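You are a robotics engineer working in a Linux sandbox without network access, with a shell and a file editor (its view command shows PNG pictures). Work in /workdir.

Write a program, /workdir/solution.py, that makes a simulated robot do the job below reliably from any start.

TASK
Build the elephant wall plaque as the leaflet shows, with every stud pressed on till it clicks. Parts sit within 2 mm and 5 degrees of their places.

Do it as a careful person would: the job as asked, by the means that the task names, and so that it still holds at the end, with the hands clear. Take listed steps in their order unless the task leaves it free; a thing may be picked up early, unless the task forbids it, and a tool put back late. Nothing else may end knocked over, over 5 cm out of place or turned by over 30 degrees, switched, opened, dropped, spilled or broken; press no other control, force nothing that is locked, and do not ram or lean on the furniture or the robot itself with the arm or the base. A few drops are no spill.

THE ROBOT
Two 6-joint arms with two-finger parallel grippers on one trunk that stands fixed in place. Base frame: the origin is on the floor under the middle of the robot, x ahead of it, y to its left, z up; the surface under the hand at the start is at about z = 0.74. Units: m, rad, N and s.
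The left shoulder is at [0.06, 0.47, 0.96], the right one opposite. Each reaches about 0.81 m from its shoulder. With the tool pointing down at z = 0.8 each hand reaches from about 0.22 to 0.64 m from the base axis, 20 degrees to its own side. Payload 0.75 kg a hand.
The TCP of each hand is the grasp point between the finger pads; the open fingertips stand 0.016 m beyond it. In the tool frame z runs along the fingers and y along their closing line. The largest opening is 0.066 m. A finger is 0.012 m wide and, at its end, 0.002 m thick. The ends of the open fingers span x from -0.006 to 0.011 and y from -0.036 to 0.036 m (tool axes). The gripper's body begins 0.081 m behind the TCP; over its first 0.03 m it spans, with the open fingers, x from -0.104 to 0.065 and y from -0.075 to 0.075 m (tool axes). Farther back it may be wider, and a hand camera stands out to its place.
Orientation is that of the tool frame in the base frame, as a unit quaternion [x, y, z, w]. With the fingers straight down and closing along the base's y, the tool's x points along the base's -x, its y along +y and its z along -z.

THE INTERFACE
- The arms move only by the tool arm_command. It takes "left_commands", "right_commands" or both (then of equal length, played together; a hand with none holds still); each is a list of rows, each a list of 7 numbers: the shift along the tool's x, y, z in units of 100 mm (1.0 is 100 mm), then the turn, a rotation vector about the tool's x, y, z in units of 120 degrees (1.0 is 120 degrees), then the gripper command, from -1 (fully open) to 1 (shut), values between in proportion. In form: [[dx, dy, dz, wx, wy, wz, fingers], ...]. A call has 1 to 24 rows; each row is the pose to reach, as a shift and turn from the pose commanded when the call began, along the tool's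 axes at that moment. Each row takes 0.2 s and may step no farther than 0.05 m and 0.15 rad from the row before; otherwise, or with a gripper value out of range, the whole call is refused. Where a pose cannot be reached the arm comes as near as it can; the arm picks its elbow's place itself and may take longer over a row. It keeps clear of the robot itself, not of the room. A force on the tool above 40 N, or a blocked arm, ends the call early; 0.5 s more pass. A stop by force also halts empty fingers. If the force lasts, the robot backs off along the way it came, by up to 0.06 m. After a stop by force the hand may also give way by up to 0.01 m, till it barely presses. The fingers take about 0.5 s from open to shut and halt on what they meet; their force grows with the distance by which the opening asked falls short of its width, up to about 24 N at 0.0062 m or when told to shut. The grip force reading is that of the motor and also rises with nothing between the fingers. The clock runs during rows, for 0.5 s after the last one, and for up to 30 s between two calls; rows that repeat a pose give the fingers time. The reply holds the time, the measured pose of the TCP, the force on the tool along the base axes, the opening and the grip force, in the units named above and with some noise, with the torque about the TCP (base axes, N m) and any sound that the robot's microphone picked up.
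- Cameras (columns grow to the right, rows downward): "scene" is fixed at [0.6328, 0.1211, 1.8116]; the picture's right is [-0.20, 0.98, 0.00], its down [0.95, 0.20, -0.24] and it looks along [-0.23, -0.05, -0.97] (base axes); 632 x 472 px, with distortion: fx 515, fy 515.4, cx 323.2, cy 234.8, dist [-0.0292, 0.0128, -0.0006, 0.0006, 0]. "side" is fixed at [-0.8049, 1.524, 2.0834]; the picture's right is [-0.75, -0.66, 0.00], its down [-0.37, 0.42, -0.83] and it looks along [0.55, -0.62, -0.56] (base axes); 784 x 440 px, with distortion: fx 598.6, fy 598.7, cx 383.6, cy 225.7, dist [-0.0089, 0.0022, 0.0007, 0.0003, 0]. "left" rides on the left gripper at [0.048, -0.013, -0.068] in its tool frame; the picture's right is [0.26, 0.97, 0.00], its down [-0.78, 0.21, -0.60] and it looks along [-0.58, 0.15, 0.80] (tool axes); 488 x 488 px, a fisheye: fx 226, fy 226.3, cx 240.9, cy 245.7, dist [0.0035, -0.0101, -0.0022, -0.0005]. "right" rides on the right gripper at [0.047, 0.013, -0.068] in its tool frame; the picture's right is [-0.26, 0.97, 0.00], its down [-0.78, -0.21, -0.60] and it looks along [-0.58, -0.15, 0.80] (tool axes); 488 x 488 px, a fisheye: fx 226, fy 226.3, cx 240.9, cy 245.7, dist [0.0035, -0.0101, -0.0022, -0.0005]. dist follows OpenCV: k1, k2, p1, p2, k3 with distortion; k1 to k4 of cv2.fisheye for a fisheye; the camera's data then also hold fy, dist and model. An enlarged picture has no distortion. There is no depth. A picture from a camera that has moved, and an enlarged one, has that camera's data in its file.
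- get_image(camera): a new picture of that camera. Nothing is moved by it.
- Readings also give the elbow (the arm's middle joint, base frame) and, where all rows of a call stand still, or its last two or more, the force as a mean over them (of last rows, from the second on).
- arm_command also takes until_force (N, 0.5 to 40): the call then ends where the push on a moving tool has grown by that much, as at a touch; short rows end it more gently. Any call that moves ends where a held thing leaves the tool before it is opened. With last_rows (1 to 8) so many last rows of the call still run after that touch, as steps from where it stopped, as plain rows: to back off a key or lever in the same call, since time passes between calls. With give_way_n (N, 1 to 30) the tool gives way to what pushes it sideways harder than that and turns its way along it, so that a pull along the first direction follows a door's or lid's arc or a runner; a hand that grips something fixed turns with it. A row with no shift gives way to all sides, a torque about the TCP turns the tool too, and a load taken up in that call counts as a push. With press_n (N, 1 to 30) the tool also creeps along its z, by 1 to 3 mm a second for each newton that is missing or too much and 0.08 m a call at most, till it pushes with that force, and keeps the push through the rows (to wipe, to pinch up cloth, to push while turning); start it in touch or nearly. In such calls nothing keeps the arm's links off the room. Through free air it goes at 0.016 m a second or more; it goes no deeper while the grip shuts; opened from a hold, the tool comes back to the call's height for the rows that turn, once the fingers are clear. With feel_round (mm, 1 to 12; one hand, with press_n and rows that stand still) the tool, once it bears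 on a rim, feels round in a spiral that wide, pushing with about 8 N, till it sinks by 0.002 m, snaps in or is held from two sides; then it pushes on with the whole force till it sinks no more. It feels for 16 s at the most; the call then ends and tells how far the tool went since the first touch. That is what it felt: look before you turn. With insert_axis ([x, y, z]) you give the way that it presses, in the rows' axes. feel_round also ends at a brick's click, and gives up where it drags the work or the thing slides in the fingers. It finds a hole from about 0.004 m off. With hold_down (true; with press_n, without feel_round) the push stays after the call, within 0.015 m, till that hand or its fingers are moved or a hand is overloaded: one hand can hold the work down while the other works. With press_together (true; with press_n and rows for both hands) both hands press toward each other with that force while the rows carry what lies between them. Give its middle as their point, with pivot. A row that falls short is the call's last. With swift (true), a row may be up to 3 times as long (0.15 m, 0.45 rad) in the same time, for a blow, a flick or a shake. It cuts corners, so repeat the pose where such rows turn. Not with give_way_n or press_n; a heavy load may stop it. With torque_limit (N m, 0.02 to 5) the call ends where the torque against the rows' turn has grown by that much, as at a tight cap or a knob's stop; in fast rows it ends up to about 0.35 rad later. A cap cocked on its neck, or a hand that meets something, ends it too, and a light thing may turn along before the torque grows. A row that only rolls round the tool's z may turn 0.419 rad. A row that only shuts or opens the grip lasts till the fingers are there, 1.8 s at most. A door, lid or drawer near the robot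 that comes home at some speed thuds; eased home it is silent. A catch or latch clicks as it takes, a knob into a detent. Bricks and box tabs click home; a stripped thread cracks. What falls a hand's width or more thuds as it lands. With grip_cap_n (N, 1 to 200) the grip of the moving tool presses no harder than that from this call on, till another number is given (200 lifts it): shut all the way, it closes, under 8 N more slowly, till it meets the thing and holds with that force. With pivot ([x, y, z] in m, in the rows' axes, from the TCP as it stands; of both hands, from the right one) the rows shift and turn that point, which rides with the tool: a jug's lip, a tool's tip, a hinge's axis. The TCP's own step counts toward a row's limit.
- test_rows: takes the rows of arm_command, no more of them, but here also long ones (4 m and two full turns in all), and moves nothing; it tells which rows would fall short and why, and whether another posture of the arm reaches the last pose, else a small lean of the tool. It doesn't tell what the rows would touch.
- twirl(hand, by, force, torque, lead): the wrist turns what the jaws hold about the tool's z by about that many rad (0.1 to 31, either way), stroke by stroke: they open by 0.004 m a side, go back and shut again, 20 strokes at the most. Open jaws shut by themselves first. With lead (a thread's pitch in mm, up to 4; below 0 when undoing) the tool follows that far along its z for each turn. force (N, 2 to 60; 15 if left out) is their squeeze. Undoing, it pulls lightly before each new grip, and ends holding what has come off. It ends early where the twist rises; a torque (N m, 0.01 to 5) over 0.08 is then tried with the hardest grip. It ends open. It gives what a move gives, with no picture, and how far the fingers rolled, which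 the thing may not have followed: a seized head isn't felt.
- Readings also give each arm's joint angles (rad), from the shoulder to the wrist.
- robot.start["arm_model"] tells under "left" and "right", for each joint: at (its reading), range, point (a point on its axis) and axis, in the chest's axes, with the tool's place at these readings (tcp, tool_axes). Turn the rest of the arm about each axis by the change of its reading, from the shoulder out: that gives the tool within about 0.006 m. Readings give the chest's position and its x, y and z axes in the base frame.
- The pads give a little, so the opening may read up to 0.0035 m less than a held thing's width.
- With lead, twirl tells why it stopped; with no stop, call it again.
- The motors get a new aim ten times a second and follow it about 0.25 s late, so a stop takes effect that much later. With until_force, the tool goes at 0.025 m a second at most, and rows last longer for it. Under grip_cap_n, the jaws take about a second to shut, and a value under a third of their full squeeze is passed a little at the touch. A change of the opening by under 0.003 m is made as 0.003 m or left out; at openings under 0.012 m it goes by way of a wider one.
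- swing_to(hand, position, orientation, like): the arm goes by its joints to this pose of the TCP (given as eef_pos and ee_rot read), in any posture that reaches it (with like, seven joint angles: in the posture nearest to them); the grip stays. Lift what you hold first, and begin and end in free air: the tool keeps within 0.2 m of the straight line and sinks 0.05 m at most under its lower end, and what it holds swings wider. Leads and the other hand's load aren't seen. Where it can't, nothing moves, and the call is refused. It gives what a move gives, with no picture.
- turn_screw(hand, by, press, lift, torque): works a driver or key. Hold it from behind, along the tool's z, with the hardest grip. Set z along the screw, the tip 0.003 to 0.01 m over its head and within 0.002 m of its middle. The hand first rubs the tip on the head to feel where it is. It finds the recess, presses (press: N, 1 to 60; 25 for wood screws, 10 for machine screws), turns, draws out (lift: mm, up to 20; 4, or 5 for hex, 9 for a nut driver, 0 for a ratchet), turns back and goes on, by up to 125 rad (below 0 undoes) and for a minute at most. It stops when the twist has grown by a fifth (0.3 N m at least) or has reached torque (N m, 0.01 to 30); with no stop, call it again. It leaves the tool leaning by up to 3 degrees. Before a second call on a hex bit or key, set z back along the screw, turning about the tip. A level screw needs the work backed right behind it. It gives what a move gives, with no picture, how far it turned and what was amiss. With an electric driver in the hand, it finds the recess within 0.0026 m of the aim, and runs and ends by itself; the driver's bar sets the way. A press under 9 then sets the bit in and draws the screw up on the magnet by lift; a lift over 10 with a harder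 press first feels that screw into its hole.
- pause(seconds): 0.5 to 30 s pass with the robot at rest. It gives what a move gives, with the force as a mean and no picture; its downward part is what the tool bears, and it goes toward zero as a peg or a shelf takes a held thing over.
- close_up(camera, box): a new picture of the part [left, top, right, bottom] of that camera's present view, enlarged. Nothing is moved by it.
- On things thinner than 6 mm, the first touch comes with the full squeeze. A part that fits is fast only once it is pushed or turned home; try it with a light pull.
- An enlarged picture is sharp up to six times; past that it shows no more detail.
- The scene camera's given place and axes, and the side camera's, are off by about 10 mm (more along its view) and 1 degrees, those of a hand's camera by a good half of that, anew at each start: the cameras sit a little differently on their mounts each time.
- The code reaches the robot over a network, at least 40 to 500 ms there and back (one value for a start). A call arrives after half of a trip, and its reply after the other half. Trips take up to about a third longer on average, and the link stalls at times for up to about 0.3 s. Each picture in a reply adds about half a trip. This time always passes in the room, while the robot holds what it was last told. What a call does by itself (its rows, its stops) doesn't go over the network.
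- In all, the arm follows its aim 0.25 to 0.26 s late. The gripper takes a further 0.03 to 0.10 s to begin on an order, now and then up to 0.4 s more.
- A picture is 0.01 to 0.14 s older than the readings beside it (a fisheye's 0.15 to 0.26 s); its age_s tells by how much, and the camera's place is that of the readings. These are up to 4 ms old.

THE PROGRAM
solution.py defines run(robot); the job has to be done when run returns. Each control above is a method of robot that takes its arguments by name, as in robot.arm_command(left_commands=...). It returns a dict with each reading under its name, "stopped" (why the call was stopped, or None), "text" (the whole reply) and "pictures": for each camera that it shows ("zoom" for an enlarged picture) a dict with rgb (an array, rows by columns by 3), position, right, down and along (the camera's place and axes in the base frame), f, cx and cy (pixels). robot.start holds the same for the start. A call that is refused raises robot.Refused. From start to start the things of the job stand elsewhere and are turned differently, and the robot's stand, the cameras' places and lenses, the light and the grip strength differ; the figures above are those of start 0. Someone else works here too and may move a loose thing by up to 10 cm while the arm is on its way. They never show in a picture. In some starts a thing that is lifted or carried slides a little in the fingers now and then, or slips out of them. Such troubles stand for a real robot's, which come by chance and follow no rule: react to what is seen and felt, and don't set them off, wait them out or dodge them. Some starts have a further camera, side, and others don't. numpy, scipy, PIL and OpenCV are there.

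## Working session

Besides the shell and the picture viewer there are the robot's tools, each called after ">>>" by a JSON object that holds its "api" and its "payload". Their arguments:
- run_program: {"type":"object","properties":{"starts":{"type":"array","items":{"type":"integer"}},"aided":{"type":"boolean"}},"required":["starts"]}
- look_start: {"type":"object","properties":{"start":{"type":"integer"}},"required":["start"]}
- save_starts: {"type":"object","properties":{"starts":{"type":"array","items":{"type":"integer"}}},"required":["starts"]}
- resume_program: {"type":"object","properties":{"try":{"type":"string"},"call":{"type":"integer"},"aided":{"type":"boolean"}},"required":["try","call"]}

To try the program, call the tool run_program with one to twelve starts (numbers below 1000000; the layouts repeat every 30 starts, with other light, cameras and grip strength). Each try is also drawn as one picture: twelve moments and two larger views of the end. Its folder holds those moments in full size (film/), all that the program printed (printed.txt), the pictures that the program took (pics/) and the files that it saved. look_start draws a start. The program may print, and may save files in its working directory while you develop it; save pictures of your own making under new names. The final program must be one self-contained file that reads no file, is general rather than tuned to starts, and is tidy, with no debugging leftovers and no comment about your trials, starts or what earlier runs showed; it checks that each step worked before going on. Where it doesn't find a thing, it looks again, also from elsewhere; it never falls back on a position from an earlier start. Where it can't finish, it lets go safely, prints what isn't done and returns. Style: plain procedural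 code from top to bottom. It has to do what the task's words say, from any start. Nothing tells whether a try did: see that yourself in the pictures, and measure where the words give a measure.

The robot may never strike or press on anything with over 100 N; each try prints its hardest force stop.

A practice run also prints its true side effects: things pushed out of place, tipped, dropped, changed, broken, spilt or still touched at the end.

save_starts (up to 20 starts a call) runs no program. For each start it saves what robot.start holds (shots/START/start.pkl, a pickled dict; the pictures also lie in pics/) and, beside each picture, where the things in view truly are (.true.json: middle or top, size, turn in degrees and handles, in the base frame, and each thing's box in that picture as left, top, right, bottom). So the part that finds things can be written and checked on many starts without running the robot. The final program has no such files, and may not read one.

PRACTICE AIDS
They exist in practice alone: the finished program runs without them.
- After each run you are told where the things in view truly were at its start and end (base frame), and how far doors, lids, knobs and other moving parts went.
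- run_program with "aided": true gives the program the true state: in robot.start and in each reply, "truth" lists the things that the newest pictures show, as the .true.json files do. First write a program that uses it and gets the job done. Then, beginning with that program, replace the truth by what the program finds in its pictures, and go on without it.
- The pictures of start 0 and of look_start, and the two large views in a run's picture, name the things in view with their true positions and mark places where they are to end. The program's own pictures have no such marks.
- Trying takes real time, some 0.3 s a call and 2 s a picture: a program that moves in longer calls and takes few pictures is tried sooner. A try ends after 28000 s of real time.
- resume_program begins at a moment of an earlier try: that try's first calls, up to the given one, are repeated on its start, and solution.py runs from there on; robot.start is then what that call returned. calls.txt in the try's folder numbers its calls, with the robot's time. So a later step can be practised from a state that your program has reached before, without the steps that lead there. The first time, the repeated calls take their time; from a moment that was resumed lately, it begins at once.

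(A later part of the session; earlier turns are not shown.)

```bash
cd /workdir && for s in 3 44; do echo == $s; grep -E 'UPSET|TURNED|FLAT|NONE|TROUBLE|TAKE|INSPECT|flipped|HEARD' runs/061_start$s/dbg.txt | cut -c1-130; done
```

```text
== 3
[114] UPSET mirror stud [([0.418, -0.371, 0.753], 88)]
[117] INSPECT toppled mirror stud -> toppled mirror stud [ 463.  -379.3  763.4   -0.2   -0.1  -98.2] [0.25 0.27 0.29 0.28 0.58 0.5
[117] TAKE toppled mirror stud right 0.6 [ 463.  -379.3  763.4   -0.2   -0.1  -98.2] [-0.37  0.   -0.93] -22.0 344
[121] TROUBLE a tray's rim is in the way beside the toppled mirror stud
[124] TAKE toppled mirror stud right 51.1 [ 464.9 -380.   763.6   -0.3   -0.2  -97.8] [ 0.41  0.   -0.91] 24.0 426
[153] TURNED mirror stud [([0.432, -0.368, 0.75], 180)]
[156] INSPECT overturned mirror stud -> overturned mirror stud [ 477.7 -375.1  756.3   -0.     0.    -0. ] [0.35 0.97 0.35 0.36 0.
[156] TAKE overturned mirror stud right 1.5 [ 477.7 -375.1  756.3   -0.     0.    -0. ] [ 0.29 -0.5  -0.82] -35.0 393
[159] TROUBLE a tray's rim is in the way beside the overturned mirror stud
[162] TAKE overturned mirror stud right 3.5 [ 477.6 -375.   756.4   -0.     0.    -0. ] [ 0.15 -0.55 -0.82] -35.0 423
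[194] TURNED mirror stud [([0.41, -0.397, 0.748], 88)]
[197] INSPECT toppled mirror stud -> toppled mirror stud [ 456.5 -405.3  766.5   -0.    -0.1  -27.6] [0.33 0.29 0.81 0.37 0.41 0.3
[197] TAKE toppled mirror stud right 24.0 [ 456.5 -405.3  766.5   -0.    -0.1  -27.6] [-0.41 -0.   -0.91] 24.0 426
[201] TROUBLE the toppled mirror stud isn't where it was
[212] INSPECT toppled mirror stud -> toppled mirror stud [ 456.4 -405.   767.2    0.    -0.1  -27.3] [0.36 0.29 0.9  0.35 0.42 0.3
[212] TAKE toppled mirror stud right 25.9 [ 456.4 -405.   767.2    0.    -0.1  -27.3] [-0.41 -0.   -0.91] 24.0 426
[227] TROUBLE the fingers don't get down beside the toppled mirror stud
[237] INSPECT toppled mirror stud -> toppled mirror stud [ 456.2 -405.2  766.9    0.    -0.1  -27.5] [0.34 0.28 0.89 0.38 0.47 0.3
[237] TAKE toppled mirror stud right 27.7 [ 456.2 -405.2  766.9    0.    -0.1  -27.5] [-0.41 -0.   -0.91] 24.0 426
[241] TROUBLE the toppled mirror stud isn't where it was
[252] INSPECT toppled mirror stud -> toppled mirror stud [ 456.3 -405.1  766.9    0.    -0.1  -27.3] [0.32 0.29 0.88 0.35 0.33 0.3
[252] TAKE toppled mirror stud right 29.8 [ 456.3 -405.1  766.9    0.    -0.1  -27.3] [-0.41 -0.   -0.91] 24.0 426
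[261] TROUBLE the fingers don't get down beside the toppled mirror stud
[272] INSPECT toppled mirror stud -> toppled mirror stud [ 456.6 -405.2  766.9    0.    -0.1  -27.4] [0.34 0.29 0.85 0.37 0.29 0.3
[272] TAKE toppled mirror stud right 32.0 [ 456.6 -405.2  766.9    0.    -0.1  -27.4] [-0.41 -0.   -0.91] 24.0 426
[276] TROUBLE the toppled mirror stud isn't where it was
[287] INSPECT toppled mirror stud -> toppled mirror stud [ 456.1 -405.1  767.3    0.    -0.1  -27.5] [0.38 0.28 0.89 0.36 0.45 0.4
[287] TAKE toppled mirror stud right 33.6 [ 456.1 -405.1  767.3    0.    -0.1  -27.5] [-0.41 -0.   -0.91] 24.0 425
[291] TROUBLE the toppled mirror stud isn't where it was
[330] UPSET yellow stud [([0.406, -0.397, 0.748], 88)]
[334] INSPECT toppled yellow stud -> toppled yellow stud [ 477.8 -405.1  764.9   -0.    -0.   -73.7] [0.36 0.28 0.31 0.34 0.24 0.5
[334] TAKE toppled yellow stud left inf [ 477.8 -405.1  764.9   -0.    -0.   -73.7] [-0.57  0.   -0.82] -35.0 1060
[334] TROUBLE no hand can take the toppled yellow stud
[343] INSPECT toppled yellow stud -> toppled yellow stud [ 477.8 -405.2  764.7   -0.     0.   -73.1] [0.32 0.27 0.27 0.32 0.3  0.6
[343] TAKE toppled yellow stud left inf [ 477.8 -405.2  764.7   -0.     0.   -73.1] [-0.57  0.   -0.82] -35.0 1061
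[343] TROUBLE no hand can take the toppled yellow stud
[359] INSPECT toppled yellow stud -> toppled yellow stud [ 477.9 -405.2  764.7    0.     0.   -73.2] [0.36 0.28 0.33 0.28 0.28 0.5
[359] TAKE toppled yellow stud left inf [ 477.9 -405.2  764.7    0.     0.   -73.2] [-0.57  0.   -0.82] -35.0 1061
[359] TROUBLE no hand can take the toppled yellow stud
[375] INSPECT overturned yellow stud -> yellow stud [ 422.6 -359.8  756.6   -0.     0.    -0. ] [0.97 0.35 0.24 0.21 0.21 0.24 0.2
[375] FLAT after 3 known 3 of 4
[408] UPSET black stud [([0.406, -0.397, 0.748], 88)]
[411] INSPECT toppled black stud -> toppled black stud [ 521.3 -329.3  759.2    0.1    0.1  -67.9] [0.32 0.24 0.48 0.5  0.51 0.5  
[411] TAKE toppled black stud right 13.1 [ 521.3 -329.3  759.2    0.1    0.1  -67.9] [-0.41 -0.   -0.91] 24.0 454
[444] TURNED black stud [([0.406, -0.397, 0.748], 88)]
[447] INSPECT black stud -> black stud [ 521.5 -326.4  757.1   -0.    -0.1   -0. ] [0.98 0.24 0.36 0.37 0.35 0.32 0.32 0.32 0.35 0
[447] FLAT after 1 known 1 of 1
[482] UPSET mirror stud [([0.43, -0.295, 0.75], 180), ([0.406, -0.397, 0.748], 88)]
[485] INSPECT overturned mirror stud -> overturned mirror stud [ 468.6 -302.   756.4    0.     0.    -0. ] [0.32 0.98 0.33 0.37 0.
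[485] TAKE overturned mirror stud right 3.5 [ 468.6 -302.   756.4    0.     0.    -0. ] [ 0.5  -0.29 -0.82] -35.0 372
[518] TURNED mirror stud [([0.428, -0.309, 0.753], 90), ([0.406, -0.397, 0.748], 88)]
[521] INSPECT toppled mirror stud -> toppled mirror stud [ 467.4 -316.4  763.8   -0.     0.   -78.9] [0.21 0.22 0.23 0.21 0.21 0.6
[521] (flipped on purpose)
[521] TAKE toppled mirror stud right 14.7 [ 467.4 -316.4  763.8    0.     0.   101.1] [-0.37  0.   -0.93] -22.0 439
[524] TROUBLE the toppled mirror stud isn't where it was
[534] INSPECT toppled mirror stud -> toppled mirror stud [ 467.3 -316.3  763.6   -0.     0.   -78.8] [0.27 0.27 0.28 0.3  0.19 0.6
[534] TAKE toppled mirror stud right 22.7 [ 467.3 -316.3  763.6   -0.     0.   -78.8] [ 0.37  0.   -0.93] -22.0 439
[564] TURNED mirror stud [([0.428, -0.305, 0.75], 180), ([0.406, -0.397, 0.748], 88)]
[567] INSPECT overturned mirror stud -> overturned mirror stud [ 467.4 -312.6  756.7    0.     0.    -0. ] [0.36 0.97 0.33 0.35 0.
[567] TAKE overturned mirror stud right 5.3 [ 467.4 -312.6  756.7    0.     0.    -0. ] [-0.    0.57 -0.82] -35.0 365
[600] TURNED mirror stud [([0.426, -0.309, 0.753], 88), ([0.406, -0.397, 0.748], 88)]
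[603] INSPECT toppled mirror stud -> toppled mirror stud [ 464.9 -316.6  763.2   -0.1   -0.2  -79.7] [0.22 0.26 0.28 0.28 0.35 0.6
[603] TAKE toppled mirror stud right 22.4 [ 464.9 -316.6  763.2   -0.1   -0.2  -79.7] [-0.41 -0.   -0.91] 24.0 385
[637] TURNED mirror stud [([0.406, -0.397, 0.748], 88)]
[640] INSPECT toppled mirror stud -> toppled mirror stud [ 452.8 -405.8  766.7   -0.    -0.1  -29.8] [0.36 0.26 0.77 0.33 0.41 0.3
[640] TAKE toppled mirror stud left inf [ 452.8 -405.8  766.7   -0.    -0.1  -29.8] [-0.57  0.   -0.82] -35.0 1034
[640] TROUBLE no hand can take the toppled mirror stud
[657] INSPECT toppled mirror stud -> toppled mirror stud [ 475.3 -404.5  767.9    0.     0.   -77.3] [0.27 0.26 0.3  0.28 0.2  0.3
[657] TROUBLE the mirror stud isn't where it was
[674] INSPECT toppled mirror stud -> toppled mirror stud [ 478.4 -403.2  769.5    0.     0.1  -73.5] [0.28 0.22 0.33 0.28 0.26 0.2
[674] TAKE toppled mirror stud right 32.4 [ 478.4 -403.2  769.5    0.     0.1  -73.5] [-0.41 -0.   -0.91] 24.0 392
[677] TROUBLE the toppled mirror stud isn't where it was
[687] INSPECT toppled mirror stud -> toppled mirror stud [ 452.7 -405.6  767.4    0.    -0.1  -29.7] [0.33 0.29 0.86 0.35 0.37 0.3
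[687] TAKE toppled mirror stud left inf [ 452.7 -405.6  767.4    0.    -0.1  -29.7] [-0.57  0.   -0.82] -35.0 1033
[687] TROUBLE no hand can take the toppled mirror stud
[703] INSPECT toppled mirror stud -> toppled mirror stud [ 481.6 -401.6  762.4    0.     0.     6.9] [0.32 0.22 0.31 0.28 0.28 0.2
[703] TROUBLE the mirror stud isn't where it was
[747] UPSET yellow stud [([0.406, -0.397, 0.748], 88)]
[751] INSPECT toppled yellow stud -> toppled yellow stud [ 482.9 -361.2  767.2    0.    -0.2  100.4] [0.21 0.28 0.25 0.25 0.77 0.7
[751] (flipped on purpose)
[751] TAKE toppled yellow stud right 7.3 [ 482.9 -361.2  767.2    0.2    0.   -79.6] [-0.41 -0.   -0.91] 24.0 392
[754] TROUBLE the toppled yellow stud isn't where it was
[774] INSPECT toppled yellow stud -> toppled yellow stud [ 483.  -361.2  767.     0.1   -0.2  100.5] [0.23 0.27 0.24 0.23 0.8  0.8
[774] TAKE toppled yellow stud right 2.8 [ 483.  -361.2  767.     0.1   -0.2  100.5] [-0.37  0.   -0.93] -22.0 425
[805] TURNED yellow stud [([0.406, -0.397, 0.748], 88)]
[808] INSPECT overturned yellow stud -> yellow stud [ 422.4 -359.8  756.7   -0.    -0.    -0. ] [0.97 0.33 0.23 0.23 0.2  0.23 0.2
[808] FLAT after 2 known 4 of 4
[811] INSPECT toppled yellow stud -> toppled yellow stud [ 477.9 -403.8  763.2    0.1   -0.1  105.1] [0.29 0.28 0.25 0.33 0.22 0.7
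[811] TAKE toppled yellow stud left inf [ 477.9 -403.8  763.2    0.1   -0.1  105.1] [-0.57  0.   -0.82] -35.0 819
[811] TROUBLE no hand can take the toppled yellow stud
[828] INSPECT toppled yellow stud -> toppled yellow stud [ 477.8 -405.1  764.9   -0.     0.   -73.3] [0.34 0.29 0.32 0.28 0.24 0.4
[828] TAKE toppled yellow stud left inf [ 477.8 -405.1  764.9   -0.     0.   -73.3] [-0.57  0.   -0.82] -35.0 1061
[828] TROUBLE no hand can take the toppled yellow stud
[846] INSPECT toppled yellow stud -> toppled yellow stud [ 477.7 -404.1  763.     0.    -0.1  105.2] [0.32 0.26 0.31 0.33 0.31 0.6
[846] TAKE toppled yellow stud left inf [ 477.7 -404.1  763.     0.    -0.1  105.2] [-0.57  0.   -0.82] -35.0 819
[846] TROUBLE no hand can take the toppled yellow stud
[863] INSPECT yellow stud -> yellow stud [ 476.  -349.3  756.7   -0.1    0.    -0. ] [0.99 0.33 0.23 0.21 0.27 0.25 0.23 0.24 0.24
[863] FLAT after 6 known 3 of 4
[909] UPSET black stud [([0.406, -0.397, 0.748], 88)]
[914] INSPECT toppled black stud -> toppled black stud [ 528.7 -368.3  758.5   -0.    -0.2  -10.1] [0.31 0.26 0.9  0.77 0.48 0.48 
[914] (flipped on purpose)
[914] TAKE toppled black stud right 45.9 [ 528.7 -368.3  758.5   -0.2    0.   169.9] [ 0.41  0.   -0.91] 24.0 517
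[918] TROUBLE a tray's rim is in the way beside the toppled black stud
[921] TAKE toppled black stud right 60.9 [ 527.8 -368.7  759.1   -0.2   -0.1  170.6] [ 0.41  0.   -0.91] 24.0 517
[963] TURNED black stud [([0.406, -0.397, 0.748], 88)]
[968] INSPECT toppled black stud -> toppled black stud [ 588.  -301.8  759.2    0.    -0.  -172.3] [0.16 0.12 0.2  0.26 0.19 0.11 
[968] TROUBLE the black stud isn't where it was
[987] INSPECT black stud -> black stud [ 541.5 -367.7  756.8    0.    -0.1    0. ] [0.97 0.24 0.37 0.36 0.32 0.34 0.29 0.3  0.4  0
[987] FLAT after 3 known 1 of 1
== 44
[122] UPSET mirror stud [([0.41, -0.185, 0.753], 90)]
[125] INSPECT toppled mirror stud -> toppled mirror stud [ 419.2 -196.5  760.4    0.1    0.1  -68.8] [0.39 0.27 0.32 0.34 0.3  0.5
[125] TAKE toppled mirror stud right 0.6 [ 419.2 -196.5  760.4    0.1    0.1  -68.8] [-0.37  0.   -0.93] -22.0 426
[160] TURNED mirror stud []
[163] INSPECT mirror stud -> mirror stud [ 404.1 -184.   755.7   -0.1   -0.1    0. ] [0.95 0.34 0.32 0.32 0.37 0.38 0.39 0.33 0.38
[163] FLAT after 1 known 5 of 5
[194] UPSET yellow stud []
[197] INSPECT toppled yellow stud -> toppled yellow stud [ 438.2 -210.6  765.6   -0.1   -0.1  -79.7] [0.27 0.26 0.27 0.31 0.55 0.5
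[197] TAKE toppled yellow stud right 0.6 [ 438.2 -210.6  765.6   -0.1   -0.1  -79.7] [-0.37  0.   -0.93] -22.0 422
[229] TURNED yellow stud []
[232] INSPECT overturned yellow stud -> yellow stud [ 455.8 -212.5  755.3   -0.    -0.     0. ] [0.98 0.34 0.22 0.23 0.2  0.21 0.2
[232] FLAT after 1 known 4 of 4
[265] UPSET black stud []
[268] INSPECT toppled black stud -> toppled black stud [ 468.7 -281.7  757.7   -0.1   -0.   -92.9] [0.27 0.29 0.56 0.53 0.63 0.62 
[268] TAKE toppled black stud right 0.6 [ 468.7 -281.7  757.7   -0.1   -0.   -92.9] [-0.37  0.   -0.93] -22.0 405
[272] TROUBLE a tray's rim is in the way beside the toppled black stud
[275] TAKE toppled black stud right 21.2 [ 469.  -282.   758.3   -0.2   -0.1  -92.8] [ 0.37  0.   -0.93] -22.0 486
[311] TURNED black stud []
[314] INSPECT toppled black stud -> toppled black stud [ 527.1 -210.   755.4    0.    -0.  -175.9] [0.18 0.12 0.25 0.23 0.16 0.13 
[314] TROUBLE the black stud isn't where it was
[319] INSPECT black stud -> overturned black stud [ 483.3 -274.7  755.1   -0.     0.     0. ] [0.56 0.83 0.41 0.42 0.37 0.36 0.4  
[319] TAKE overturned black stud right 1.5 [ 483.3 -274.7  755.1   -0.     0.     0. ] [ 0.29 -0.5  -0.82] -35.0 468
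[353] TURNED black stud []
[356] INSPECT toppled black stud -> toppled black stud [ 469.7 -279.5  757.     0.     0.    89.9] [0.31 0.31 0.54 0.44 0.75 0.74 
[356] TAKE toppled black stud right 2.8 [ 469.7 -279.5  757.     0.     0.    89.9] [-0.37  0.   -0.93] -22.0 485
[391] TURNED black stud []
[394] INSPECT toppled black stud -> toppled black stud [ 525.4 -210.7  757.6   -0.    -0.  -176.1] [0.17 0.17 0.21 0.24 0.19 0.1  
[394] TROUBLE the black stud isn't where it was
[400] INSPECT toppled black stud -> toppled black stud [ 380.6 -294.   755.8   -0.    -0.  -100.8] [0.1  0.11 0.07 0.11 0.17 0.15 
[400] TROUBLE the black stud isn't where it was
[410] INSPECT black stud -> black stud [ 485.9 -268.4  755.1   -0.1   -0.1    0. ] [0.93 0.32 0.37 0.39 0.34 0.33 0.33 0.37 0.35 0
[410] FLAT after 7 known 1 of 1
[441] UPSET mirror stud []
[444] INSPECT overturned mirror stud -> mirror stud [ 407.4 -268.4  755.3   -0.2   -0.     0. ] [0.93 0.29 0.31 0.3  0.32 0.29 0.3
[444] FLAT after 0 known 5 of 5
[447] INSPECT overturned mirror stud -> mirror stud [ 442.6 -159.4  755.4   -0.1   -0.2    0. ] [0.99 0.31 0.33 0.32 0.34 0.37 0.3
[447] FLAT after 1 known 5 of 5
[481] UPSET yellow stud []
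[485] INSPECT overturned yellow stud -> yellow stud [ 456.3 -212.4  755.3   -0.     0.     0. ] [0.99 0.38 0.21 0.24 0.2  0.2  0.2
[485] FLAT after 0 known 3 of 4
[524] UPSET black stud []
[529] INSPECT toppled black stud -> toppled black stud [ 515.  -171.9  756.1   -0.    -0.   -31.4] [0.25 0.27 0.21 0.26 0.27 0.17 
[529] TROUBLE the black stud isn't where it was
[535] INSPECT black stud -> overturned black stud [ 509.6 -259.5  755.    -0.     0.     0. ] [0.45 0.86 0.43 0.43 0.44 0.36 0.39 
[535] TAKE overturned black stud right 3.5 [ 509.6 -259.5  755.    -0.     0.     0. ] [ 0.41 -0.41 -0.82] -35.0 465
[573] TURNED black stud []
[576] INSPECT toppled black stud -> toppled black stud [ 514.6 -255.1  756.9   -0.1   -0.   -88.6] [0.37 0.35 0.46 0.45 0.62 0.62 
[576] (flipped on purpose)
[576] TAKE toppled black stud right 6.3 [ 514.6 -255.1  756.9   -0.     0.1   91.4] [-0.37  0.   -0.93] -22.0 534
[580] TROUBLE a tray's rim is in the way beside the toppled black stud
[583] TAKE toppled black stud right 41.6 [ 514.4 -255.   758.7   -0.     0.1   91.5] [-0.37  0.   -0.93] -22.0 534
[593] TROUBLE the fingers don't get down beside the toppled black stud
[604] INSPECT toppled black stud -> toppled black stud [ 514.4 -254.9  757.2   -0.1   -0.   -88.6] [0.38 0.35 0.48 0.49 0.68 0.68 
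[604] TAKE toppled black stud right 11.2 [ 514.4 -254.9  757.2   -0.1   -0.   -88.6] [-0.37  0.   -0.93] -22.0 463
[609] TROUBLE a tray's rim is in the way beside the toppled black stud
[612] TAKE toppled black stud right 29.5 [ 514.9 -255.1  758.2   -0.2   -0.1  -88.8] [-0.57  0.   -0.82] -35.0 453
[627] TROUBLE the fingers don't get down beside the toppled black stud
[639] INSPECT toppled black stud -> toppled black stud [ 514.6 -254.5  757.    -0.1   -0.   -88.5] [0.37 0.35 0.48 0.5  0.61 0.61 
[639] TAKE toppled black stud right 15.2 [ 514.6 -254.5  757.    -0.1   -0.   -88.5] [-0.37  0.   -0.93] -22.0 463
[644] TROUBLE a tray's rim is in the way beside the toppled black stud
[647] TAKE toppled black stud right 33.5 [ 515.  -255.2  758.1   -0.2   -0.2  -88.8] [-0.57  0.   -0.82] -35.0 453
[656] TROUBLE the fingers don't get down beside the toppled black stud
[668] INSPECT toppled black stud -> toppled black stud [ 515.  -254.6  757.    -0.1   -0.   -88.6] [0.38 0.38 0.52 0.42 0.62 0.62 
[668] TAKE toppled black stud right 19.2 [ 515.  -254.6  757.    -0.1   -0.   -88.6] [-0.37  0.   -0.93] -22.0 464
[673] TROUBLE a tray's rim is in the way beside the toppled black stud
[676] TAKE toppled black stud right 37.5 [ 515.3 -254.9  758.2   -0.2   -0.1  -88.8] [-0.57  0.   -0.82] -35.0 454
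[687] TROUBLE the fingers don't get down beside the toppled black stud
```

```bash
cd /workdir && sh dev/final.sh; cat dev/final.sh; grep -c '#D' solution.py; grep -n 'dbg\|snapshot\|open(' solution.py | head; awk 'length>120' solution.py | wc -l; cp solution.py /tmp/final_062.py; rm -rf /tmp/src_062; cp -r src /tmp/src_062; df -h /workdir | tail -1; rm -rf runs/057* runs/058* runs/060*
```

```text
2105 solution.py
#!/bin/sh
cd /workdir; cat src/s[0-9]*.py | grep -v '#D$' > solution.py; python -m py_compile solution.py; wc -l solution.py
0
0
/dev/vda        252G  3.2G   78G   4% /
```

>>> {"api": "run_program", "payload": {"starts": [144,145,146,147,148,149,150,151,152,153,154,155]}}

```text
start 144: the program ran to its end; ended at 1498 s after 1209 calls; force stops 0; side effects: none; picture: runs/062_start144/film.png
truly, at the start (base frame, m): elephant plaque middle [0.418, -0.028, 0.765], turned -99.0 degrees; elephant body middle [0.282, 0.296, 0.75], turned -90.0 degrees; elephant trunk middle [0.382, 0.358, 0.75], turned -90.0 degrees; red howdah middle [0.493, -0.299, 0.75], turned -87.0 degrees; elephant head middle [0.381, 0.234, 0.75], turned -90.0 degrees; saddle cloth middle [0.58, 0.247, 0.745], turned -27.0 degrees; elephant ear middle [0.65, 0.339, 0.745], turned -161.0 degrees; elephant leg middle [0.297, -0.29, 0.75], turned -87.0 degrees; elephant leg middle [0.299, -0.346, 0.75], turned -87.0 degrees; elephant leg middle [0.302, -0.402, 0.75], turned -87.0 degrees; elephant leg middle [0.304, -0.458, 0.75], turned -87.0 degrees; mirror stud middle [0.42, -0.286, 0.75], turned -87.0 degrees; mirror stud middle [0.462, -0.358, 0.75], turned 49.0 degrees; mirror stud middle [0.424, -0.374, 0.75], turned -87.0 degrees; mirror stud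 middle [0.426, -0.418, 0.75], turned -87.0 degrees; mirror stud middle [0.428, -0.46, 0.75], turned -87.0 degrees
truly, at the end (base frame, m): elephant plaque middle [0.417, 0.01, 0.765], turned -99.0 degrees; elephant body middle [0.416, -0.029, 0.758], turned -99.0 degrees; elephant trunk middle [0.458, 0.102, 0.758], turned -99.0 degrees; red howdah middle [0.473, -0.039, 0.758], turned -100.0 degrees; elephant head middle [0.442, 0.061, 0.768], turned -99.0 degrees; saddle cloth middle [0.423, -0.031, 0.768], turned -100.0 degrees; elephant ear middle [0.435, 0.04, 0.778], turned -100.0 degrees; elephant leg middle [0.375, 0.047, 0.758], turned -108.0 degrees; elephant leg middle [0.356, -0.077, 0.758], turned -90.0 degrees; elephant leg middle [0.361, -0.037, 0.758], turned -97.0 degrees; elephant leg middle [0.368, 0.006, 0.758], turned -101.0 degrees; mirror stud middle [0.413, -0.048, 0.779], turned -89.0 degrees; mirror stud middle [0.419, -0.011, 0.779], turned -156.0 degrees; mirror stud middle [0.473, -0.039, 0.769], turned -143.0 degrees; mirror stud middle [0.449, 0.12, 0.769], turned -30.0 degrees; mirror stud middle [0.446, 0.043, 0.789], turned -137.0 degrees
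Trying again: the left arm didn't get to its goal (stopped in row 5 (left hand): the held thing left the tool; the commanded pose is now the measured one).
Trying again: the left arm didn't get to its goal (stopped in row 6 (left hand): the held thing left the tool; the commanded pose is now the measured one).
Trying again: the left arm didn't get to its goal (stopped in row 5 (left hand): the held thing left the tool; the commanded pose is now the measured one).
The plaque is built.

start 145: the program ran to its end; ended at 1282 s after 1098 calls; force stops 0; side effects: none; picture: runs/062_start145/film.png
truly, at the start (base frame, m): elephant plaque middle [0.392, 0.02, 0.765], turned -89.0 degrees; elephant body middle [0.269, 0.351, 0.75], turned -88.0 degrees; elephant trunk middle [0.367, 0.416, 0.75], turned -88.0 degrees; red howdah middle [0.485, -0.247, 0.75], turned 7.0 degrees; elephant head middle [0.371, 0.292, 0.75], turned -88.0 degrees; saddle cloth middle [0.492, 0.387, 0.75], turned -164.0 degrees; elephant ear middle [0.599, 0.287, 0.745], turned 21.0 degrees; elephant leg middle [0.279, -0.206, 0.75], turned -109.0 degrees; elephant leg middle [0.297, -0.269, 0.75], turned -90.0 degrees; elephant leg middle [0.297, -0.325, 0.75], turned -90.0 degrees; elephant leg middle [0.297, -0.381, 0.75], turned -90.0 degrees; mirror stud middle [0.437, -0.19, 0.75], turned -58.0 degrees; mirror stud middle [0.425, -0.226, 0.75], turned 5.0 degrees; mirror stud middle [0.439, -0.314, 0.75], turned 59.0 degrees; mirror stud middle [0.42, -0.346, 0.75], turned -90.0 degrees; mirror stud middle [0.42, -0.388, 0.75], turned -90.0 degrees
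truly, at the end (base frame, m): elephant plaque middle [0.382, 0.013, 0.765], turned -91.0 degrees; elephant body middle [0.388, -0.024, 0.758], turned -91.0 degrees; elephant trunk middle [0.41, 0.111, 0.758], turned -91.0 degrees; red howdah middle [0.446, -0.026, 0.758], turned -91.0 degrees; elephant head middle [0.4, 0.068, 0.768], turned -91.0 degrees; saddle cloth middle [0.395, -0.025, 0.768], turned -91.0 degrees; elephant ear middle [0.396, 0.046, 0.778], turned -91.0 degrees; elephant leg middle [0.334, -0.041, 0.758], turned -89.0 degrees; elephant leg middle [0.336, 0.044, 0.758], turned -100.0 degrees; elephant leg middle [0.336, -0.081, 0.758], turned -81.0 degrees; elephant leg middle [0.335, 0.003, 0.758], turned -93.0 degrees; mirror stud middle [0.388, -0.007, 0.779], turned -57.0 degrees; mirror stud middle [0.387, -0.045, 0.779], turned 170.0 degrees; mirror stud middle [0.446, -0.026, 0.769], turned 139.0 degrees; mirror stud middle [0.397, 0.127, 0.769], turned 46.0 degrees; mirror stud middle [0.406, 0.051, 0.789], turned 15.0 degrees
Trying again: a tray's rim is in the way beside the mirror stud.
The plaque is built.

start 146: the program ran to its end; ended at 2002 s after 1447 calls; force stops 0; side effects: none; picture: runs/062_start146/film.png
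truly, at the start (base frame, m): elephant plaque middle [0.497, 0.063, 0.765], turned 85.0 degrees; elephant body middle [0.346, 0.432, 0.75], turned -101.0 degrees; elephant trunk middle [0.456, 0.473, 0.75], turned -101.0 degrees; red howdah middle [0.558, -0.182, 0.75], turned -90.0 degrees; elephant head middle [0.432, 0.352, 0.75], turned -101.0 degrees; saddle cloth middle [0.574, 0.447, 0.75], turned 92.0 degrees; elephant ear middle [0.554, 0.36, 0.75], turned 164.0 degrees; elephant leg middle [0.362, -0.165, 0.75], turned -90.0 degrees; elephant leg middle [0.362, -0.221, 0.75], turned -90.0 degrees; elephant leg middle [0.362, -0.277, 0.75], turned -90.0 degrees; elephant leg middle [0.362, -0.333, 0.75], turned -90.0 degrees; mirror stud middle [0.475, -0.148, 0.75], turned -49.0 degrees; mirror stud middle [0.545, -0.274, 0.75], turned 40.0 degrees; mirror stud middle [0.505, -0.207, 0.75], turned -170.0 degrees; mirror stud middle [0.486, -0.298, 0.75], turned -90.0 degrees; mirror stud middle [0.486, -0.34, 0.75], turned -90.0 degrees
truly, at the end (base frame, m): elephant plaque middle [0.465, 0.058, 0.765], turned 88.0 degrees; elephant body middle [0.46, 0.096, 0.758], turned 88.0 degrees; elephant trunk middle [0.435, -0.039, 0.758], turned 88.0 degrees; red howdah middle [0.402, 0.099, 0.758], turned 88.0 degrees; elephant head middle [0.446, 0.004, 0.768], turned 88.0 degrees; saddle cloth middle [0.453, 0.097, 0.768], turned 89.0 degrees; elephant ear middle [0.45, 0.025, 0.778], turned 88.0 degrees; elephant leg middle [0.514, 0.111, 0.758], turned 90.0 degrees; elephant leg middle [0.511, 0.027, 0.758], turned 79.0 degrees; elephant leg middle [0.514, 0.151, 0.758], turned 97.0 degrees; elephant leg middle [0.512, 0.068, 0.758], turned 85.0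 degrees; mirror stud middle [0.461, 0.116, 0.779], turned 111.0 degrees; mirror stud middle [0.402, 0.099, 0.769], turned 33.0 degrees; mirror stud middle [0.439, 0.02, 0.789], turned -171.0 degrees; mirror stud middle [0.446, -0.056, 0.769], turned -92.0 degrees; mirror stud middle [0.46, 0.078, 0.779], turned -151.0 degrees
Trying again: the mirror stud sits too badly in the fingers.
The plaque is built.

start 147: the program ran to its end; ended at 1494 s after 1172 calls; force stops 0; side effects: none; picture: runs/062_start147/film.png
truly, at the start (base frame, m): elephant plaque middle [0.479, -0.021, 0.765], turned -84.0 degrees; elephant body middle [0.351, 0.308, 0.75], turned -95.0 degrees; elephant trunk middle [0.456, 0.362, 0.75], turned -95.0 degrees; red howdah middle [0.545, -0.282, 0.75], turned -87.0 degrees; elephant head middle [0.446, 0.238, 0.75], turned -95.0 degrees; saddle cloth middle [0.56, 0.35, 0.75], turned -95.0 degrees; elephant ear middle [0.521, 0.205, 0.75], turned 19.0 degrees; elephant leg middle [0.349, -0.274, 0.75], turned -87.0 degrees; elephant leg middle [0.351, -0.33, 0.75], turned -87.0 degrees; elephant leg middle [0.354, -0.386, 0.75], turned -87.0 degrees; elephant leg middle [0.356, -0.442, 0.75], turned -87.0 degrees; mirror stud middle [0.474, -0.343, 0.75], turned 171.0 degrees; mirror stud middle [0.437, -0.277, 0.75], turned -132.0 degrees; mirror stud middle [0.475, -0.304, 0.75], turned -6.0 degrees; mirror stud middle [0.478, -0.401, 0.75], turned -87.0 degrees; mirror stud middle [0.48, -0.443, 0.75], turned -87.0 degrees
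truly, at the end (base frame, m): elephant plaque middle [0.451, 0.007, 0.765], turned -83.0 degrees; elephant body middle [0.461, -0.03, 0.758], turned -83.0 degrees; elephant trunk middle [0.465, 0.107, 0.758], turned -83.0 degrees; red howdah middle [0.519, -0.024, 0.758], turned -83.0 degrees; elephant head middle [0.461, 0.063, 0.768], turned -83.0 degrees; saddle cloth middle [0.468, -0.03, 0.768], turned -83.0 degrees; elephant ear middle [0.46, 0.042, 0.778], turned -84.0 degrees; elephant leg middle [0.405, -0.01, 0.758], turned -85.0 degrees; elephant leg middle [0.4, 0.031, 0.758], turned -92.0 degrees; elephant leg middle [0.41, -0.054, 0.758], turned -81.0 degrees; elephant leg middle [0.417, -0.093, 0.758], turned -73.0 degrees; mirror stud middle [0.47, 0.048, 0.789], turned 131.0 degrees; mirror stud middle [0.519, -0.024, 0.769], turned -140.0 degrees; mirror stud middle [0.463, -0.05, 0.779], turned -76.0 degrees; mirror stud middle [0.451, 0.122, 0.769], turned -17.0 degrees; mirror stud middle [0.459, -0.012, 0.779], turned -100.0 degrees
Trying again: the fingers don't get down beside the ear.
The plaque is built.

start 148: the program ran to its end; ended at 1351 s after 1059 calls; force stops 0; side effects: none; picture: runs/062_start148/film.png
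truly, at the start (base frame, m): elephant plaque middle [0.385, 0.023, 0.765], turned -82.0 degrees; elephant body middle [0.233, 0.35, 0.75], turned -84.0 degrees; elephant trunk middle [0.326, 0.423, 0.75], turned -84.0 degrees; red howdah middle [0.426, -0.223, 0.75], turned -83.0 degrees; elephant head middle [0.339, 0.299, 0.75], turned -84.0 degrees; saddle cloth middle [0.586, 0.31, 0.745], turned -119.0 degrees; elephant ear middle [0.415, 0.311, 0.75], turned 151.0 degrees; elephant leg middle [0.23, -0.229, 0.75], turned -83.0 degrees; elephant leg middle [0.237, -0.285, 0.75], turned -83.0 degrees; elephant leg middle [0.244, -0.341, 0.75], turned -83.0 degrees; elephant leg middle [0.25, -0.396, 0.75], turned -83.0 degrees; mirror stud middle [0.353, -0.216, 0.75], turned -83.0 degrees; mirror stud middle [0.414, -0.281, 0.75], turned -163.0 degrees; mirror stud middle [0.363, -0.304, 0.75], turned -83.0 degrees; mirror stud middle [0.369, -0.347, 0.75], turned -83.0 degrees; mirror stud middle [0.374, -0.389, 0.75], turned -83.0 degrees
truly, at the end (base frame, m): elephant plaque middle [0.385, 0.022, 0.765], turned -82.0 degrees; elephant body middle [0.396, -0.015, 0.758], turned -82.0 degrees; elephant trunk middle [0.398, 0.123, 0.758], turned -82.0 degrees; red howdah middle [0.454, -0.008, 0.758], turned -83.0 degrees; elephant head middle [0.394, 0.078, 0.768], turned -82.0 degrees; saddle cloth middle [0.403, -0.015, 0.768], turned -82.0 degrees; elephant ear middle [0.394, 0.056, 0.778], turned -82.0 degrees; elephant leg middle [0.335, 0.045, 0.758], turned -91.0 degrees; elephant leg middle [0.346, -0.039, 0.758], turned -80.0 degrees; elephant leg middle [0.34, 0.004, 0.758], turned -84.0 degrees; elephant leg middle [0.353, -0.078, 0.758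], turned -72.0 degrees; mirror stud middle [0.399, -0.035, 0.779], turned -149.0 degrees; mirror stud middle [0.394, 0.003, 0.779], turned -139.0 degrees; mirror stud middle [0.404, 0.063, 0.789], turned -152.0 degrees; mirror stud middle [0.454, -0.008, 0.769], turned -145.0 degrees; mirror stud middle [0.383, 0.137, 0.769], turned -171.0 degrees
Trying again: the head isn't where it was.
The plaque is built.

start 149: the program ran to its end; ended at 2195 s after 1257 calls; force stops 0; side effects: none; picture: runs/062_start149/film.png
truly, at the start (base frame, m): elephant plaque middle [0.502, 0.013, 0.765], turned -103.0 degrees; elephant body middle [0.366, 0.362, 0.75], turned -97.0 degrees; elephant trunk middle [0.473, 0.412, 0.75], turned -97.0 degrees; red howdah middle [0.599, -0.232, 0.75], turned -87.0 degrees; elephant head middle [0.458, 0.289, 0.75], turned -97.0 degrees; saddle cloth middle [0.577, 0.395, 0.75], turned -97.0 degrees; elephant ear middle [0.585, 0.298, 0.75], turned -145.0 degrees; elephant leg middle [0.403, -0.223, 0.75], turned -87.0 degrees; elephant leg middle [0.406, -0.279, 0.75], turned -87.0 degrees; elephant leg middle [0.408, -0.335, 0.75], turned -87.0 degrees; elephant leg middle [0.411, -0.391, 0.75], turned -87.0 degrees; mirror stud middle [0.48, -0.219, 0.75], turned 56.0 degrees; mirror stud middle [0.529, -0.263, 0.75], turned -87.0 degrees; mirror stud middle [0.599, -0.317, 0.75], turned 21.0 degrees; mirror stud middle [0.533, -0.351, 0.75], turned -87.0 degrees; mirror stud middle [0.534, -0.393, 0.75], turned -87.0 degrees
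truly, at the end (base frame, m): elephant plaque middle [0.468, 0.013, 0.765], turned -107.0 degrees; elephant body middle [0.463, -0.025, 0.758], turned -107.0 degrees; elephant trunk middle [0.522, 0.099, 0.758], turned -106.0 degrees; red howdah middle [0.518, -0.043, 0.758], turned -106.0 degrees; elephant head middle [0.5, 0.06, 0.768], turned -106.0 degrees; saddle cloth middle [0.47, -0.028, 0.768], turned -107.0 degrees; elephant ear middle [0.491, 0.041, 0.778], turned -107.0 degrees; elephant leg middle [0.398, -0.065, 0.758], turned -97.0 degrees; elephant leg middle [0.42, 0.015, 0.758], turned -109.0 degrees; elephant leg middle [0.432, 0.055, 0.758], turned -116.0 degrees; elephant leg middle [0.407, -0.027, 0.758], turned -105.0 degrees; mirror stud middle [0.468, -0.008, 0.779], turned 56.0 degrees; mirror stud middle [0.518, -0.043, 0.769], turned -49.0 degrees; mirror stud middle [0.457, -0.044, 0.779], turned -26.0 degrees; mirror stud middle [0.502, 0.042, 0.789], turned -90.0 degrees; mirror stud middle [0.514, 0.118, 0.769], turned 112.0 degrees
Trying again: a tray's rim is in the way beside the yellow stud.
Trying again: the mirror stud isn't where it was.
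The plaque is built.

start 150: the program ran to its end; ended at 1884 s after 1287 calls; force stops 0; side effects: none; picture: runs/062_start150/film.png
truly, at the start (base frame, m): elephant plaque middle [0.438, 0.108, 0.765], turned -89.0 degrees; elephant body middle [0.272, 0.463, 0.75], turned -84.0 degrees; elephant trunk middle [0.366, 0.534, 0.75], turned -84.0 degrees; red howdah middle [0.482, -0.125, 0.75], turned -9.0 degrees; elephant head middle [0.378, 0.411, 0.75], turned -84.0 degrees; saddle cloth middle [0.604, 0.491, 0.745], turned -138.0 degrees; elephant ear middle [0.482, 0.421, 0.75], turned -84.0 degrees; elephant leg middle [0.305, -0.146, 0.75], turned -81.0 degrees; elephant leg middle [0.315, -0.201, 0.75], turned -81.0 degrees; elephant leg middle [0.324, -0.256, 0.75], turned -81.0 degrees; elephant leg middle [0.333, -0.311, 0.75], turned -81.0 degrees; mirror stud middle [0.427, -0.127, 0.75], turned -81.0 degrees; mirror stud middle [0.435, -0.17, 0.75], turned -81.0 degrees; mirror stud middle [0.469, -0.204, 0.75], turned -9.0 degrees; mirror stud middle [0.449, -0.257, 0.75], turned -81.0 degrees; mirror stud middle [0.456, -0.298, 0.75], turned -81.0 degrees
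truly, at the end (base frame, m): elephant plaque middle [0.438, 0.107, 0.765], turned -89.0 degrees; elephant body middle [0.445, 0.069, 0.758], turned -89.0 degrees; elephant trunk middle [0.464, 0.205, 0.758], turned -89.0 degrees; red howdah middle [0.503, 0.069, 0.758], turned -90.0 degrees; elephant head middle [0.455, 0.162, 0.768], turned -89.0 degrees; saddle cloth middle [0.452, 0.069, 0.768], turned -89.0 degrees; elephant ear middle [0.452, 0.14, 0.778], turned -89.0 degrees; elephant leg middle [0.391, 0.136, 0.758], turned -98.0 degrees; elephant leg middle [0.394, 0.012, 0.758], turned -79.0 degrees; elephant leg middle [0.392, 0.051, 0.758], turned -87.0 degrees; elephant leg middle [0.391, 0.095, 0.758], turned -91.0 degrees; mirror stud middle [0.462, 0.146, 0.789], turned 41.0 degrees; mirror stud middle [0.503, 0.069, 0.769], turned 12.0 degrees; mirror stud middle [0.445, 0.049, 0.779], turned -42.0 degrees; mirror stud middle [0.451, 0.221, 0.769], turned 45.0 degrees; mirror stud middle [0.445, 0.087, 0.779], turned 42.0 degrees
Trying again: the leg isn't where it was.
Trying again: a tray's rim is in the way beside the yellow stud.
Trying again: a tray's rim is in the way beside the mirror stud.
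The plaque is built.

start 151: the program ran to its end; ended at 1780 s after 1353 calls; force stops 0; side effects: none; picture: runs/062_start151/film.png
truly, at the start (base frame, m): elephant plaque middle [0.391, 0.117, 0.765], turned 102.0 degrees; elephant body middle [0.336, 0.442, 0.75], turned -89.0 degrees; elephant trunk middle [0.435, 0.506, 0.75], turned -89.0 degrees; red howdah middle [0.553, -0.132, 0.75], turned -89.0 degrees; elephant head middle [0.438, 0.382, 0.75], turned -89.0 degrees; saddle cloth middle [0.531, 0.483, 0.75], turned -112.0 degrees; elephant ear middle [0.691, 0.377, 0.745], turned -16.0 degrees; elephant leg middle [0.358, -0.119, 0.75], turned -89.0 degrees; elephant leg middle [0.345, -0.166, 0.75], turned -89.0 degrees; elephant leg middle [0.36, -0.231, 0.75], turned -89.0 degrees; elephant leg middle [0.361, -0.287, 0.75], turned -89.0 degrees; mirror stud middle [0.481, -0.118, 0.75], turned -89.0 degrees; mirror stud middle [0.482, -0.161, 0.75], turned -89.0 degrees; mirror stud middle [0.515, -0.209, 0.75], turned -80.0 degrees; mirror stud middle [0.484, -0.249, 0.75], turned -89.0 degrees; mirror stud middle [0.485, -0.291, 0.75], turned -89.0 degrees
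truly, at the end (base frame, m): elephant plaque middle [0.389, 0.113, 0.765], turned 102.0 degrees; elephant body middle [0.376, 0.149, 0.758], turned 101.0 degrees; elephant trunk middle [0.383, 0.012, 0.758], turned 102.0 degrees; red howdah middle [0.318, 0.139, 0.758], turned 101.0 degrees; elephant head middle [0.384, 0.057, 0.768], turned 102.0 degrees; saddle cloth middle [0.368, 0.149, 0.768], turned 102.0 degrees; elephant ear middle [0.382, 0.078, 0.778], turned 102.0 degrees; elephant leg middle [0.441, 0.094, 0.758], turned 93.0 degrees; elephant leg middle [0.433, 0.135, 0.758], turned 100.0 degrees; elephant leg middle [0.414, 0.216, 0.758], turned 112.0 degrees; elephant leg middle [0.424, 0.177, 0.758], turned 104.0 degrees; mirror stud middle [0.371, 0.169, 0.779], turned -125.0 degrees; mirror stud middle [0.373, 0.071, 0.789], turned 17.0 degrees; mirror stud middle [0.398, -0.001, 0.769], turned 25.0 degrees; mirror stud middle [0.379, 0.132, 0.779], turned 85.0 degrees; mirror stud middle [0.318, 0.138, 0.769], turned -134.0 degrees
Trying again: the left arm didn't get to its goal (stopped in row 5 (left hand): the held thing left the tool; the commanded pose is now the measured one).
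Trying again: a tray's rim is in the way beside the ear.
The plaque is built.

start 152: the program ran to its end; ended at 1697 s after 1173 calls; force stops 0; side effects: none; picture: runs/062_start152/film.png
truly, at the start (base frame, m): elephant plaque middle [0.352, 0.057, 0.765], turned -85.0 degrees; elephant body middle [0.27, 0.413, 0.75], turned -89.0 degrees; elephant trunk middle [0.369, 0.477, 0.75], turned -89.0 degrees; red howdah middle [0.492, -0.195, 0.75], turned -88.0 degrees; elephant head middle [0.371, 0.353, 0.75], turned -89.0 degrees; saddle cloth middle [0.471, 0.393, 0.75], turned 40.0 degrees; elephant ear middle [0.607, 0.314, 0.745], turned 94.0 degrees; elephant leg middle [0.296, -0.183, 0.75], turned -88.0 degrees; elephant leg middle [0.298, -0.239, 0.75], turned -88.0 degrees; elephant leg middle [0.3, -0.295, 0.75], turned -88.0 degrees; elephant leg middle [0.301, -0.351, 0.75], turned -88.0 degrees; mirror stud middle [0.374, -0.229, 0.75], turned -21.0 degrees; mirror stud middle [0.418, -0.153, 0.75], turned -169.0 degrees; mirror stud middle [0.422, -0.269, 0.75], turned -88.0 degrees; mirror stud middle [0.424, -0.313, 0.75], turned -88.0 degrees; mirror stud middle [0.425, -0.355, 0.75], turned -88.0 degrees
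truly, at the end (base frame, m): elephant plaque middle [0.381, 0.055, 0.765], turned -83.0 degrees; elephant body middle [0.391, 0.018, 0.758], turned -83.0 degrees; elephant trunk middle [0.396, 0.155, 0.758], turned -83.0 degrees; red howdah middle [0.449, 0.024, 0.758], turned -84.0 degrees; elephant head middle [0.391, 0.111, 0.768], turned -84.0 degrees; saddle cloth middle [0.398, 0.018, 0.768], turned -84.0 degrees; elephant ear middle [0.391, 0.089, 0.778], turned -83.0 degrees; elephant leg middle [0.34, -0.005, 0.758], turned -81.0 degrees; elephant leg middle [0.331, 0.079, 0.758], turned -92.0 degrees; elephant leg middle [0.347, -0.044, 0.758], turned -73.0 degrees; elephant leg middle [0.335, 0.038, 0.758], turned -85.0 degrees; mirror stud middle [0.4, 0.096, 0.789], turned 92.0 degrees; mirror stud middle [0.393, -0.002, 0.779], turned 126.0 degrees; mirror stud middle [0.381, 0.17, 0.769], turned -75.0 degrees; mirror stud middle [0.389, 0.036, 0.779], turned -121.0 degrees; mirror stud middle [0.449, 0.024, 0.769], turned -138.0 degrees
Trying again: the head isn't where it was.
Trying again: the yellow stud sits too badly in the fingers.
The plaque is built.

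start 153: the program ran to its end; ended at 2294 s after 1596 calls; force stops 0; side effects: none; picture: runs/062_start153/film.png
truly, at the start (base frame, m): elephant plaque middle [0.397, 0.086, 0.765], turned -95.0 degrees; elephant body middle [0.292, 0.418, 0.75], turned -89.0 degrees; elephant trunk middle [0.391, 0.481, 0.75], turned -89.0 degrees; red howdah middle [0.493, -0.192, 0.75], turned -88.0 degrees; elephant head middle [0.393, 0.357, 0.75], turned -89.0 degrees; saddle cloth middle [0.502, 0.376, 0.75], turned -64.0 degrees; elephant ear middle [0.657, 0.392, 0.745], turned -152.0 degrees; elephant leg middle [0.298, -0.181, 0.75], turned -88.0 degrees; elephant leg middle [0.299, -0.237, 0.75], turned -88.0 degrees; elephant leg middle [0.301, -0.293, 0.75], turned -88.0 degrees; elephant leg middle [0.303, -0.349, 0.75], turned -88.0 degrees; mirror stud middle [0.421, -0.178, 0.75], turned -88.0 degrees; mirror stud middle [0.434, -0.224, 0.75], turned -61.0 degrees; mirror stud middle [0.466, -0.267, 0.75], turned -26.0 degrees; mirror stud middle [0.425, -0.31, 0.75], turned -88.0 degrees; mirror stud middle [0.427, -0.352, 0.75], turned -88.0 degrees
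truly, at the end (base frame, m): elephant plaque middle [0.358, 0.205, 0.765], turned -111.0 degrees; elephant body middle [0.35, 0.167, 0.758], turned -111.0 degrees; elephant trunk middle [0.417, 0.286, 0.758], turned -111.0 degrees; red howdah middle [0.404, 0.145, 0.758], turned -111.0 degrees; elephant head middle [0.393, 0.25, 0.768], turned -111.0 degrees; saddle cloth middle [0.356, 0.164, 0.768], turned -111.0 degrees; elephant ear middle [0.382, 0.23, 0.778], turned -112.0 degrees; elephant leg middle [0.309, 0.211, 0.758], turned -113.0 degrees; elephant leg middle [0.281, 0.132, 0.758], turned -101.0 degrees; elephant leg middle [0.294, 0.17, 0.758], turned -109.0 degrees; elephant leg middle [0.324, 0.249, 0.758], turned -120.0 degrees; mirror stud middle [0.343, 0.148, 0.779], turned -137.0 degrees; mirror stud middle [0.404, 0.145, 0.769], turned -35.0 degrees; mirror stud middle [0.412, 0.306, 0.769], turned 115.0 degrees; mirror stud middle [0.356, 0.184, 0.779], turned -145.0 degrees; mirror stud middle [0.394, 0.232, 0.789], turned -57.0 degrees
Trying again: the body has slipped.
Trying again: the body isn't where it was.
Trying again: the trunk isn't where it was.
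Trying again: the cloth isn't where it was.
Trying again: the head isn't where it was.
Trying again: the yellow stud sits too badly in the fingers.
Trying again: the fingers don't get down beside the mirror stud.
The plaque is built.

start 154: the program ran to its end; ended at 1646 s after 1324 calls; force stops 0; side effects: none; picture: runs/062_start154/film.png
truly, at the start (base frame, m): elephant plaque middle [0.473, 0.104, 0.765], turned -85.0 degrees; elephant body middle [0.327, 0.444, 0.75], turned -91.0 degrees; elephant trunk middle [0.429, 0.504, 0.75], turned -91.0 degrees; red howdah middle [0.537, -0.149, 0.75], turned -94.0 degrees; elephant head middle [0.425, 0.38, 0.75], turned -91.0 degrees; saddle cloth middle [0.676, 0.385, 0.745], turned -98.0 degrees; elephant ear middle [0.534, 0.401, 0.75], turned -12.0 degrees; elephant leg middle [0.343, -0.116, 0.75], turned -94.0 degrees; elephant leg middle [0.339, -0.172, 0.75], turned -94.0 degrees; elephant leg middle [0.335, -0.228, 0.75], turned -94.0 degrees; elephant leg middle [0.33, -0.284, 0.75], turned -94.0 degrees; mirror stud middle [0.466, -0.099, 0.75], turned 165.0 degrees; mirror stud middle [0.459, -0.146, 0.75], turned -71.0 degrees; mirror stud middle [0.478, -0.224, 0.75], turned 147.0 degrees; mirror stud middle [0.456, -0.259, 0.75], turned -94.0 degrees; mirror stud middle [0.453, -0.301, 0.75], turned -94.0 degrees
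truly, at the end (base frame, m): elephant plaque middle [0.439, 0.103, 0.765], turned -86.0 degrees; elephant body middle [0.448, 0.065, 0.758], turned -86.0 degrees; elephant trunk middle [0.458, 0.202, 0.758], turned -86.0 degrees; red howdah middle [0.505, 0.068, 0.758], turned -87.0 degrees; elephant head middle [0.452, 0.158, 0.768], turned -86.0 degrees; saddle cloth middle [0.455, 0.065, 0.768], turned -86.0 degrees; elephant ear middle [0.45, 0.136, 0.778], turned -86.0 degrees; elephant leg middle [0.392, 0.088, 0.758], turned -88.0 degrees; elephant leg middle [0.395, 0.044, 0.758], turned -84.0 degrees; elephant leg middle [0.401, 0.005, 0.758], turned -76.0 degrees; elephant leg middle [0.39, 0.129, 0.758], turned -95.0 degrees; mirror stud middle [0.449, 0.045, 0.779], turned 168.0 degrees; mirror stud middle [0.446, 0.083, 0.779], turned -45.0 degrees; mirror stud middle [0.46, 0.142, 0.789], turned -83.0 degrees; mirror stud middle [0.445, 0.217, 0.769], turned -45.0 degrees; mirror stud middle [0.506, 0.068, 0.769], turned 7.0 degrees
Trying again: the body isn't where it was.
Trying again: a tray's rim is in the way beside the mirror stud.
The plaque is built.

start 155: the program ran to its end; ended at 1927 s after 1406 calls; force stops 0; side effects: none; picture: runs/062_start155/film.png
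truly, at the start (base frame, m): elephant plaque middle [0.471, 0.121, 0.765], turned -73.0 degrees; elephant body middle [0.372, 0.441, 0.75], turned -84.0 degrees; elephant trunk middle [0.465, 0.513, 0.75], turned -84.0 degrees; red howdah middle [0.609, -0.114, 0.75], turned -110.0 degrees; elephant head middle [0.478, 0.39, 0.75], turned -84.0 degrees; saddle cloth middle [0.746, 0.47, 0.745], turned 179.0 degrees; elephant ear middle [0.577, 0.455, 0.75], turned 115.0 degrees; elephant leg middle [0.39, -0.119, 0.75], turned 111.0 degrees; elephant leg middle [0.421, -0.185, 0.75], turned -87.0 degrees; elephant leg middle [0.424, -0.241, 0.75], turned -87.0 degrees; elephant leg middle [0.427, -0.296, 0.75], turned -87.0 degrees; mirror stud middle [0.541, -0.124, 0.75], turned -87.0 degrees; mirror stud middle [0.495, -0.165, 0.75], turned -168.0 degrees; mirror stud middle [0.546, -0.211, 0.75], turned -87.0 degrees; mirror stud middle [0.548, -0.255, 0.75], turned -87.0 degrees; mirror stud middle [0.55, -0.297, 0.75], turned -87.0 degrees
truly, at the end (base frame, m): elephant plaque middle [0.439, 0.121, 0.765], turned -75.0 degrees; elephant body middle [0.455, 0.086, 0.758], turned -75.0 degrees; elephant trunk middle [0.439, 0.222, 0.758], turned -75.0 degrees; red howdah middle [0.511, 0.1, 0.758], turned -75.0 degrees; elephant head middle [0.441, 0.178, 0.768], turned -74.0 degrees; saddle cloth middle [0.462, 0.087, 0.768], turned -75.0 degrees; elephant ear middle [0.444, 0.156, 0.778], turned -74.0 degrees; elephant leg middle [0.386, 0.137, 0.758], turned -83.0 degrees; elephant leg middle [0.396, 0.097, 0.758], turned -77.0 degrees; elephant leg middle [0.42, 0.017, 0.758], turned -65.0 degrees; elephant leg middle [0.408, 0.055, 0.758], turned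 -73.0 degrees; mirror stud middle [0.46, 0.067, 0.779], turned -25.0 degrees; mirror stud middle [0.423, 0.235, 0.769], turned 104.0 degrees; mirror stud middle [0.45, 0.103, 0.779], turned -63.0 degrees; mirror stud middle [0.511, 0.1, 0.769], turned -34.0 degrees; mirror stud middle [0.452, 0.164, 0.789], turned 64.0 degrees
Trying again: the leg sits too badly in the fingers.
Trying again: the yellow stud isn't where it was.
The plaque is built.
```

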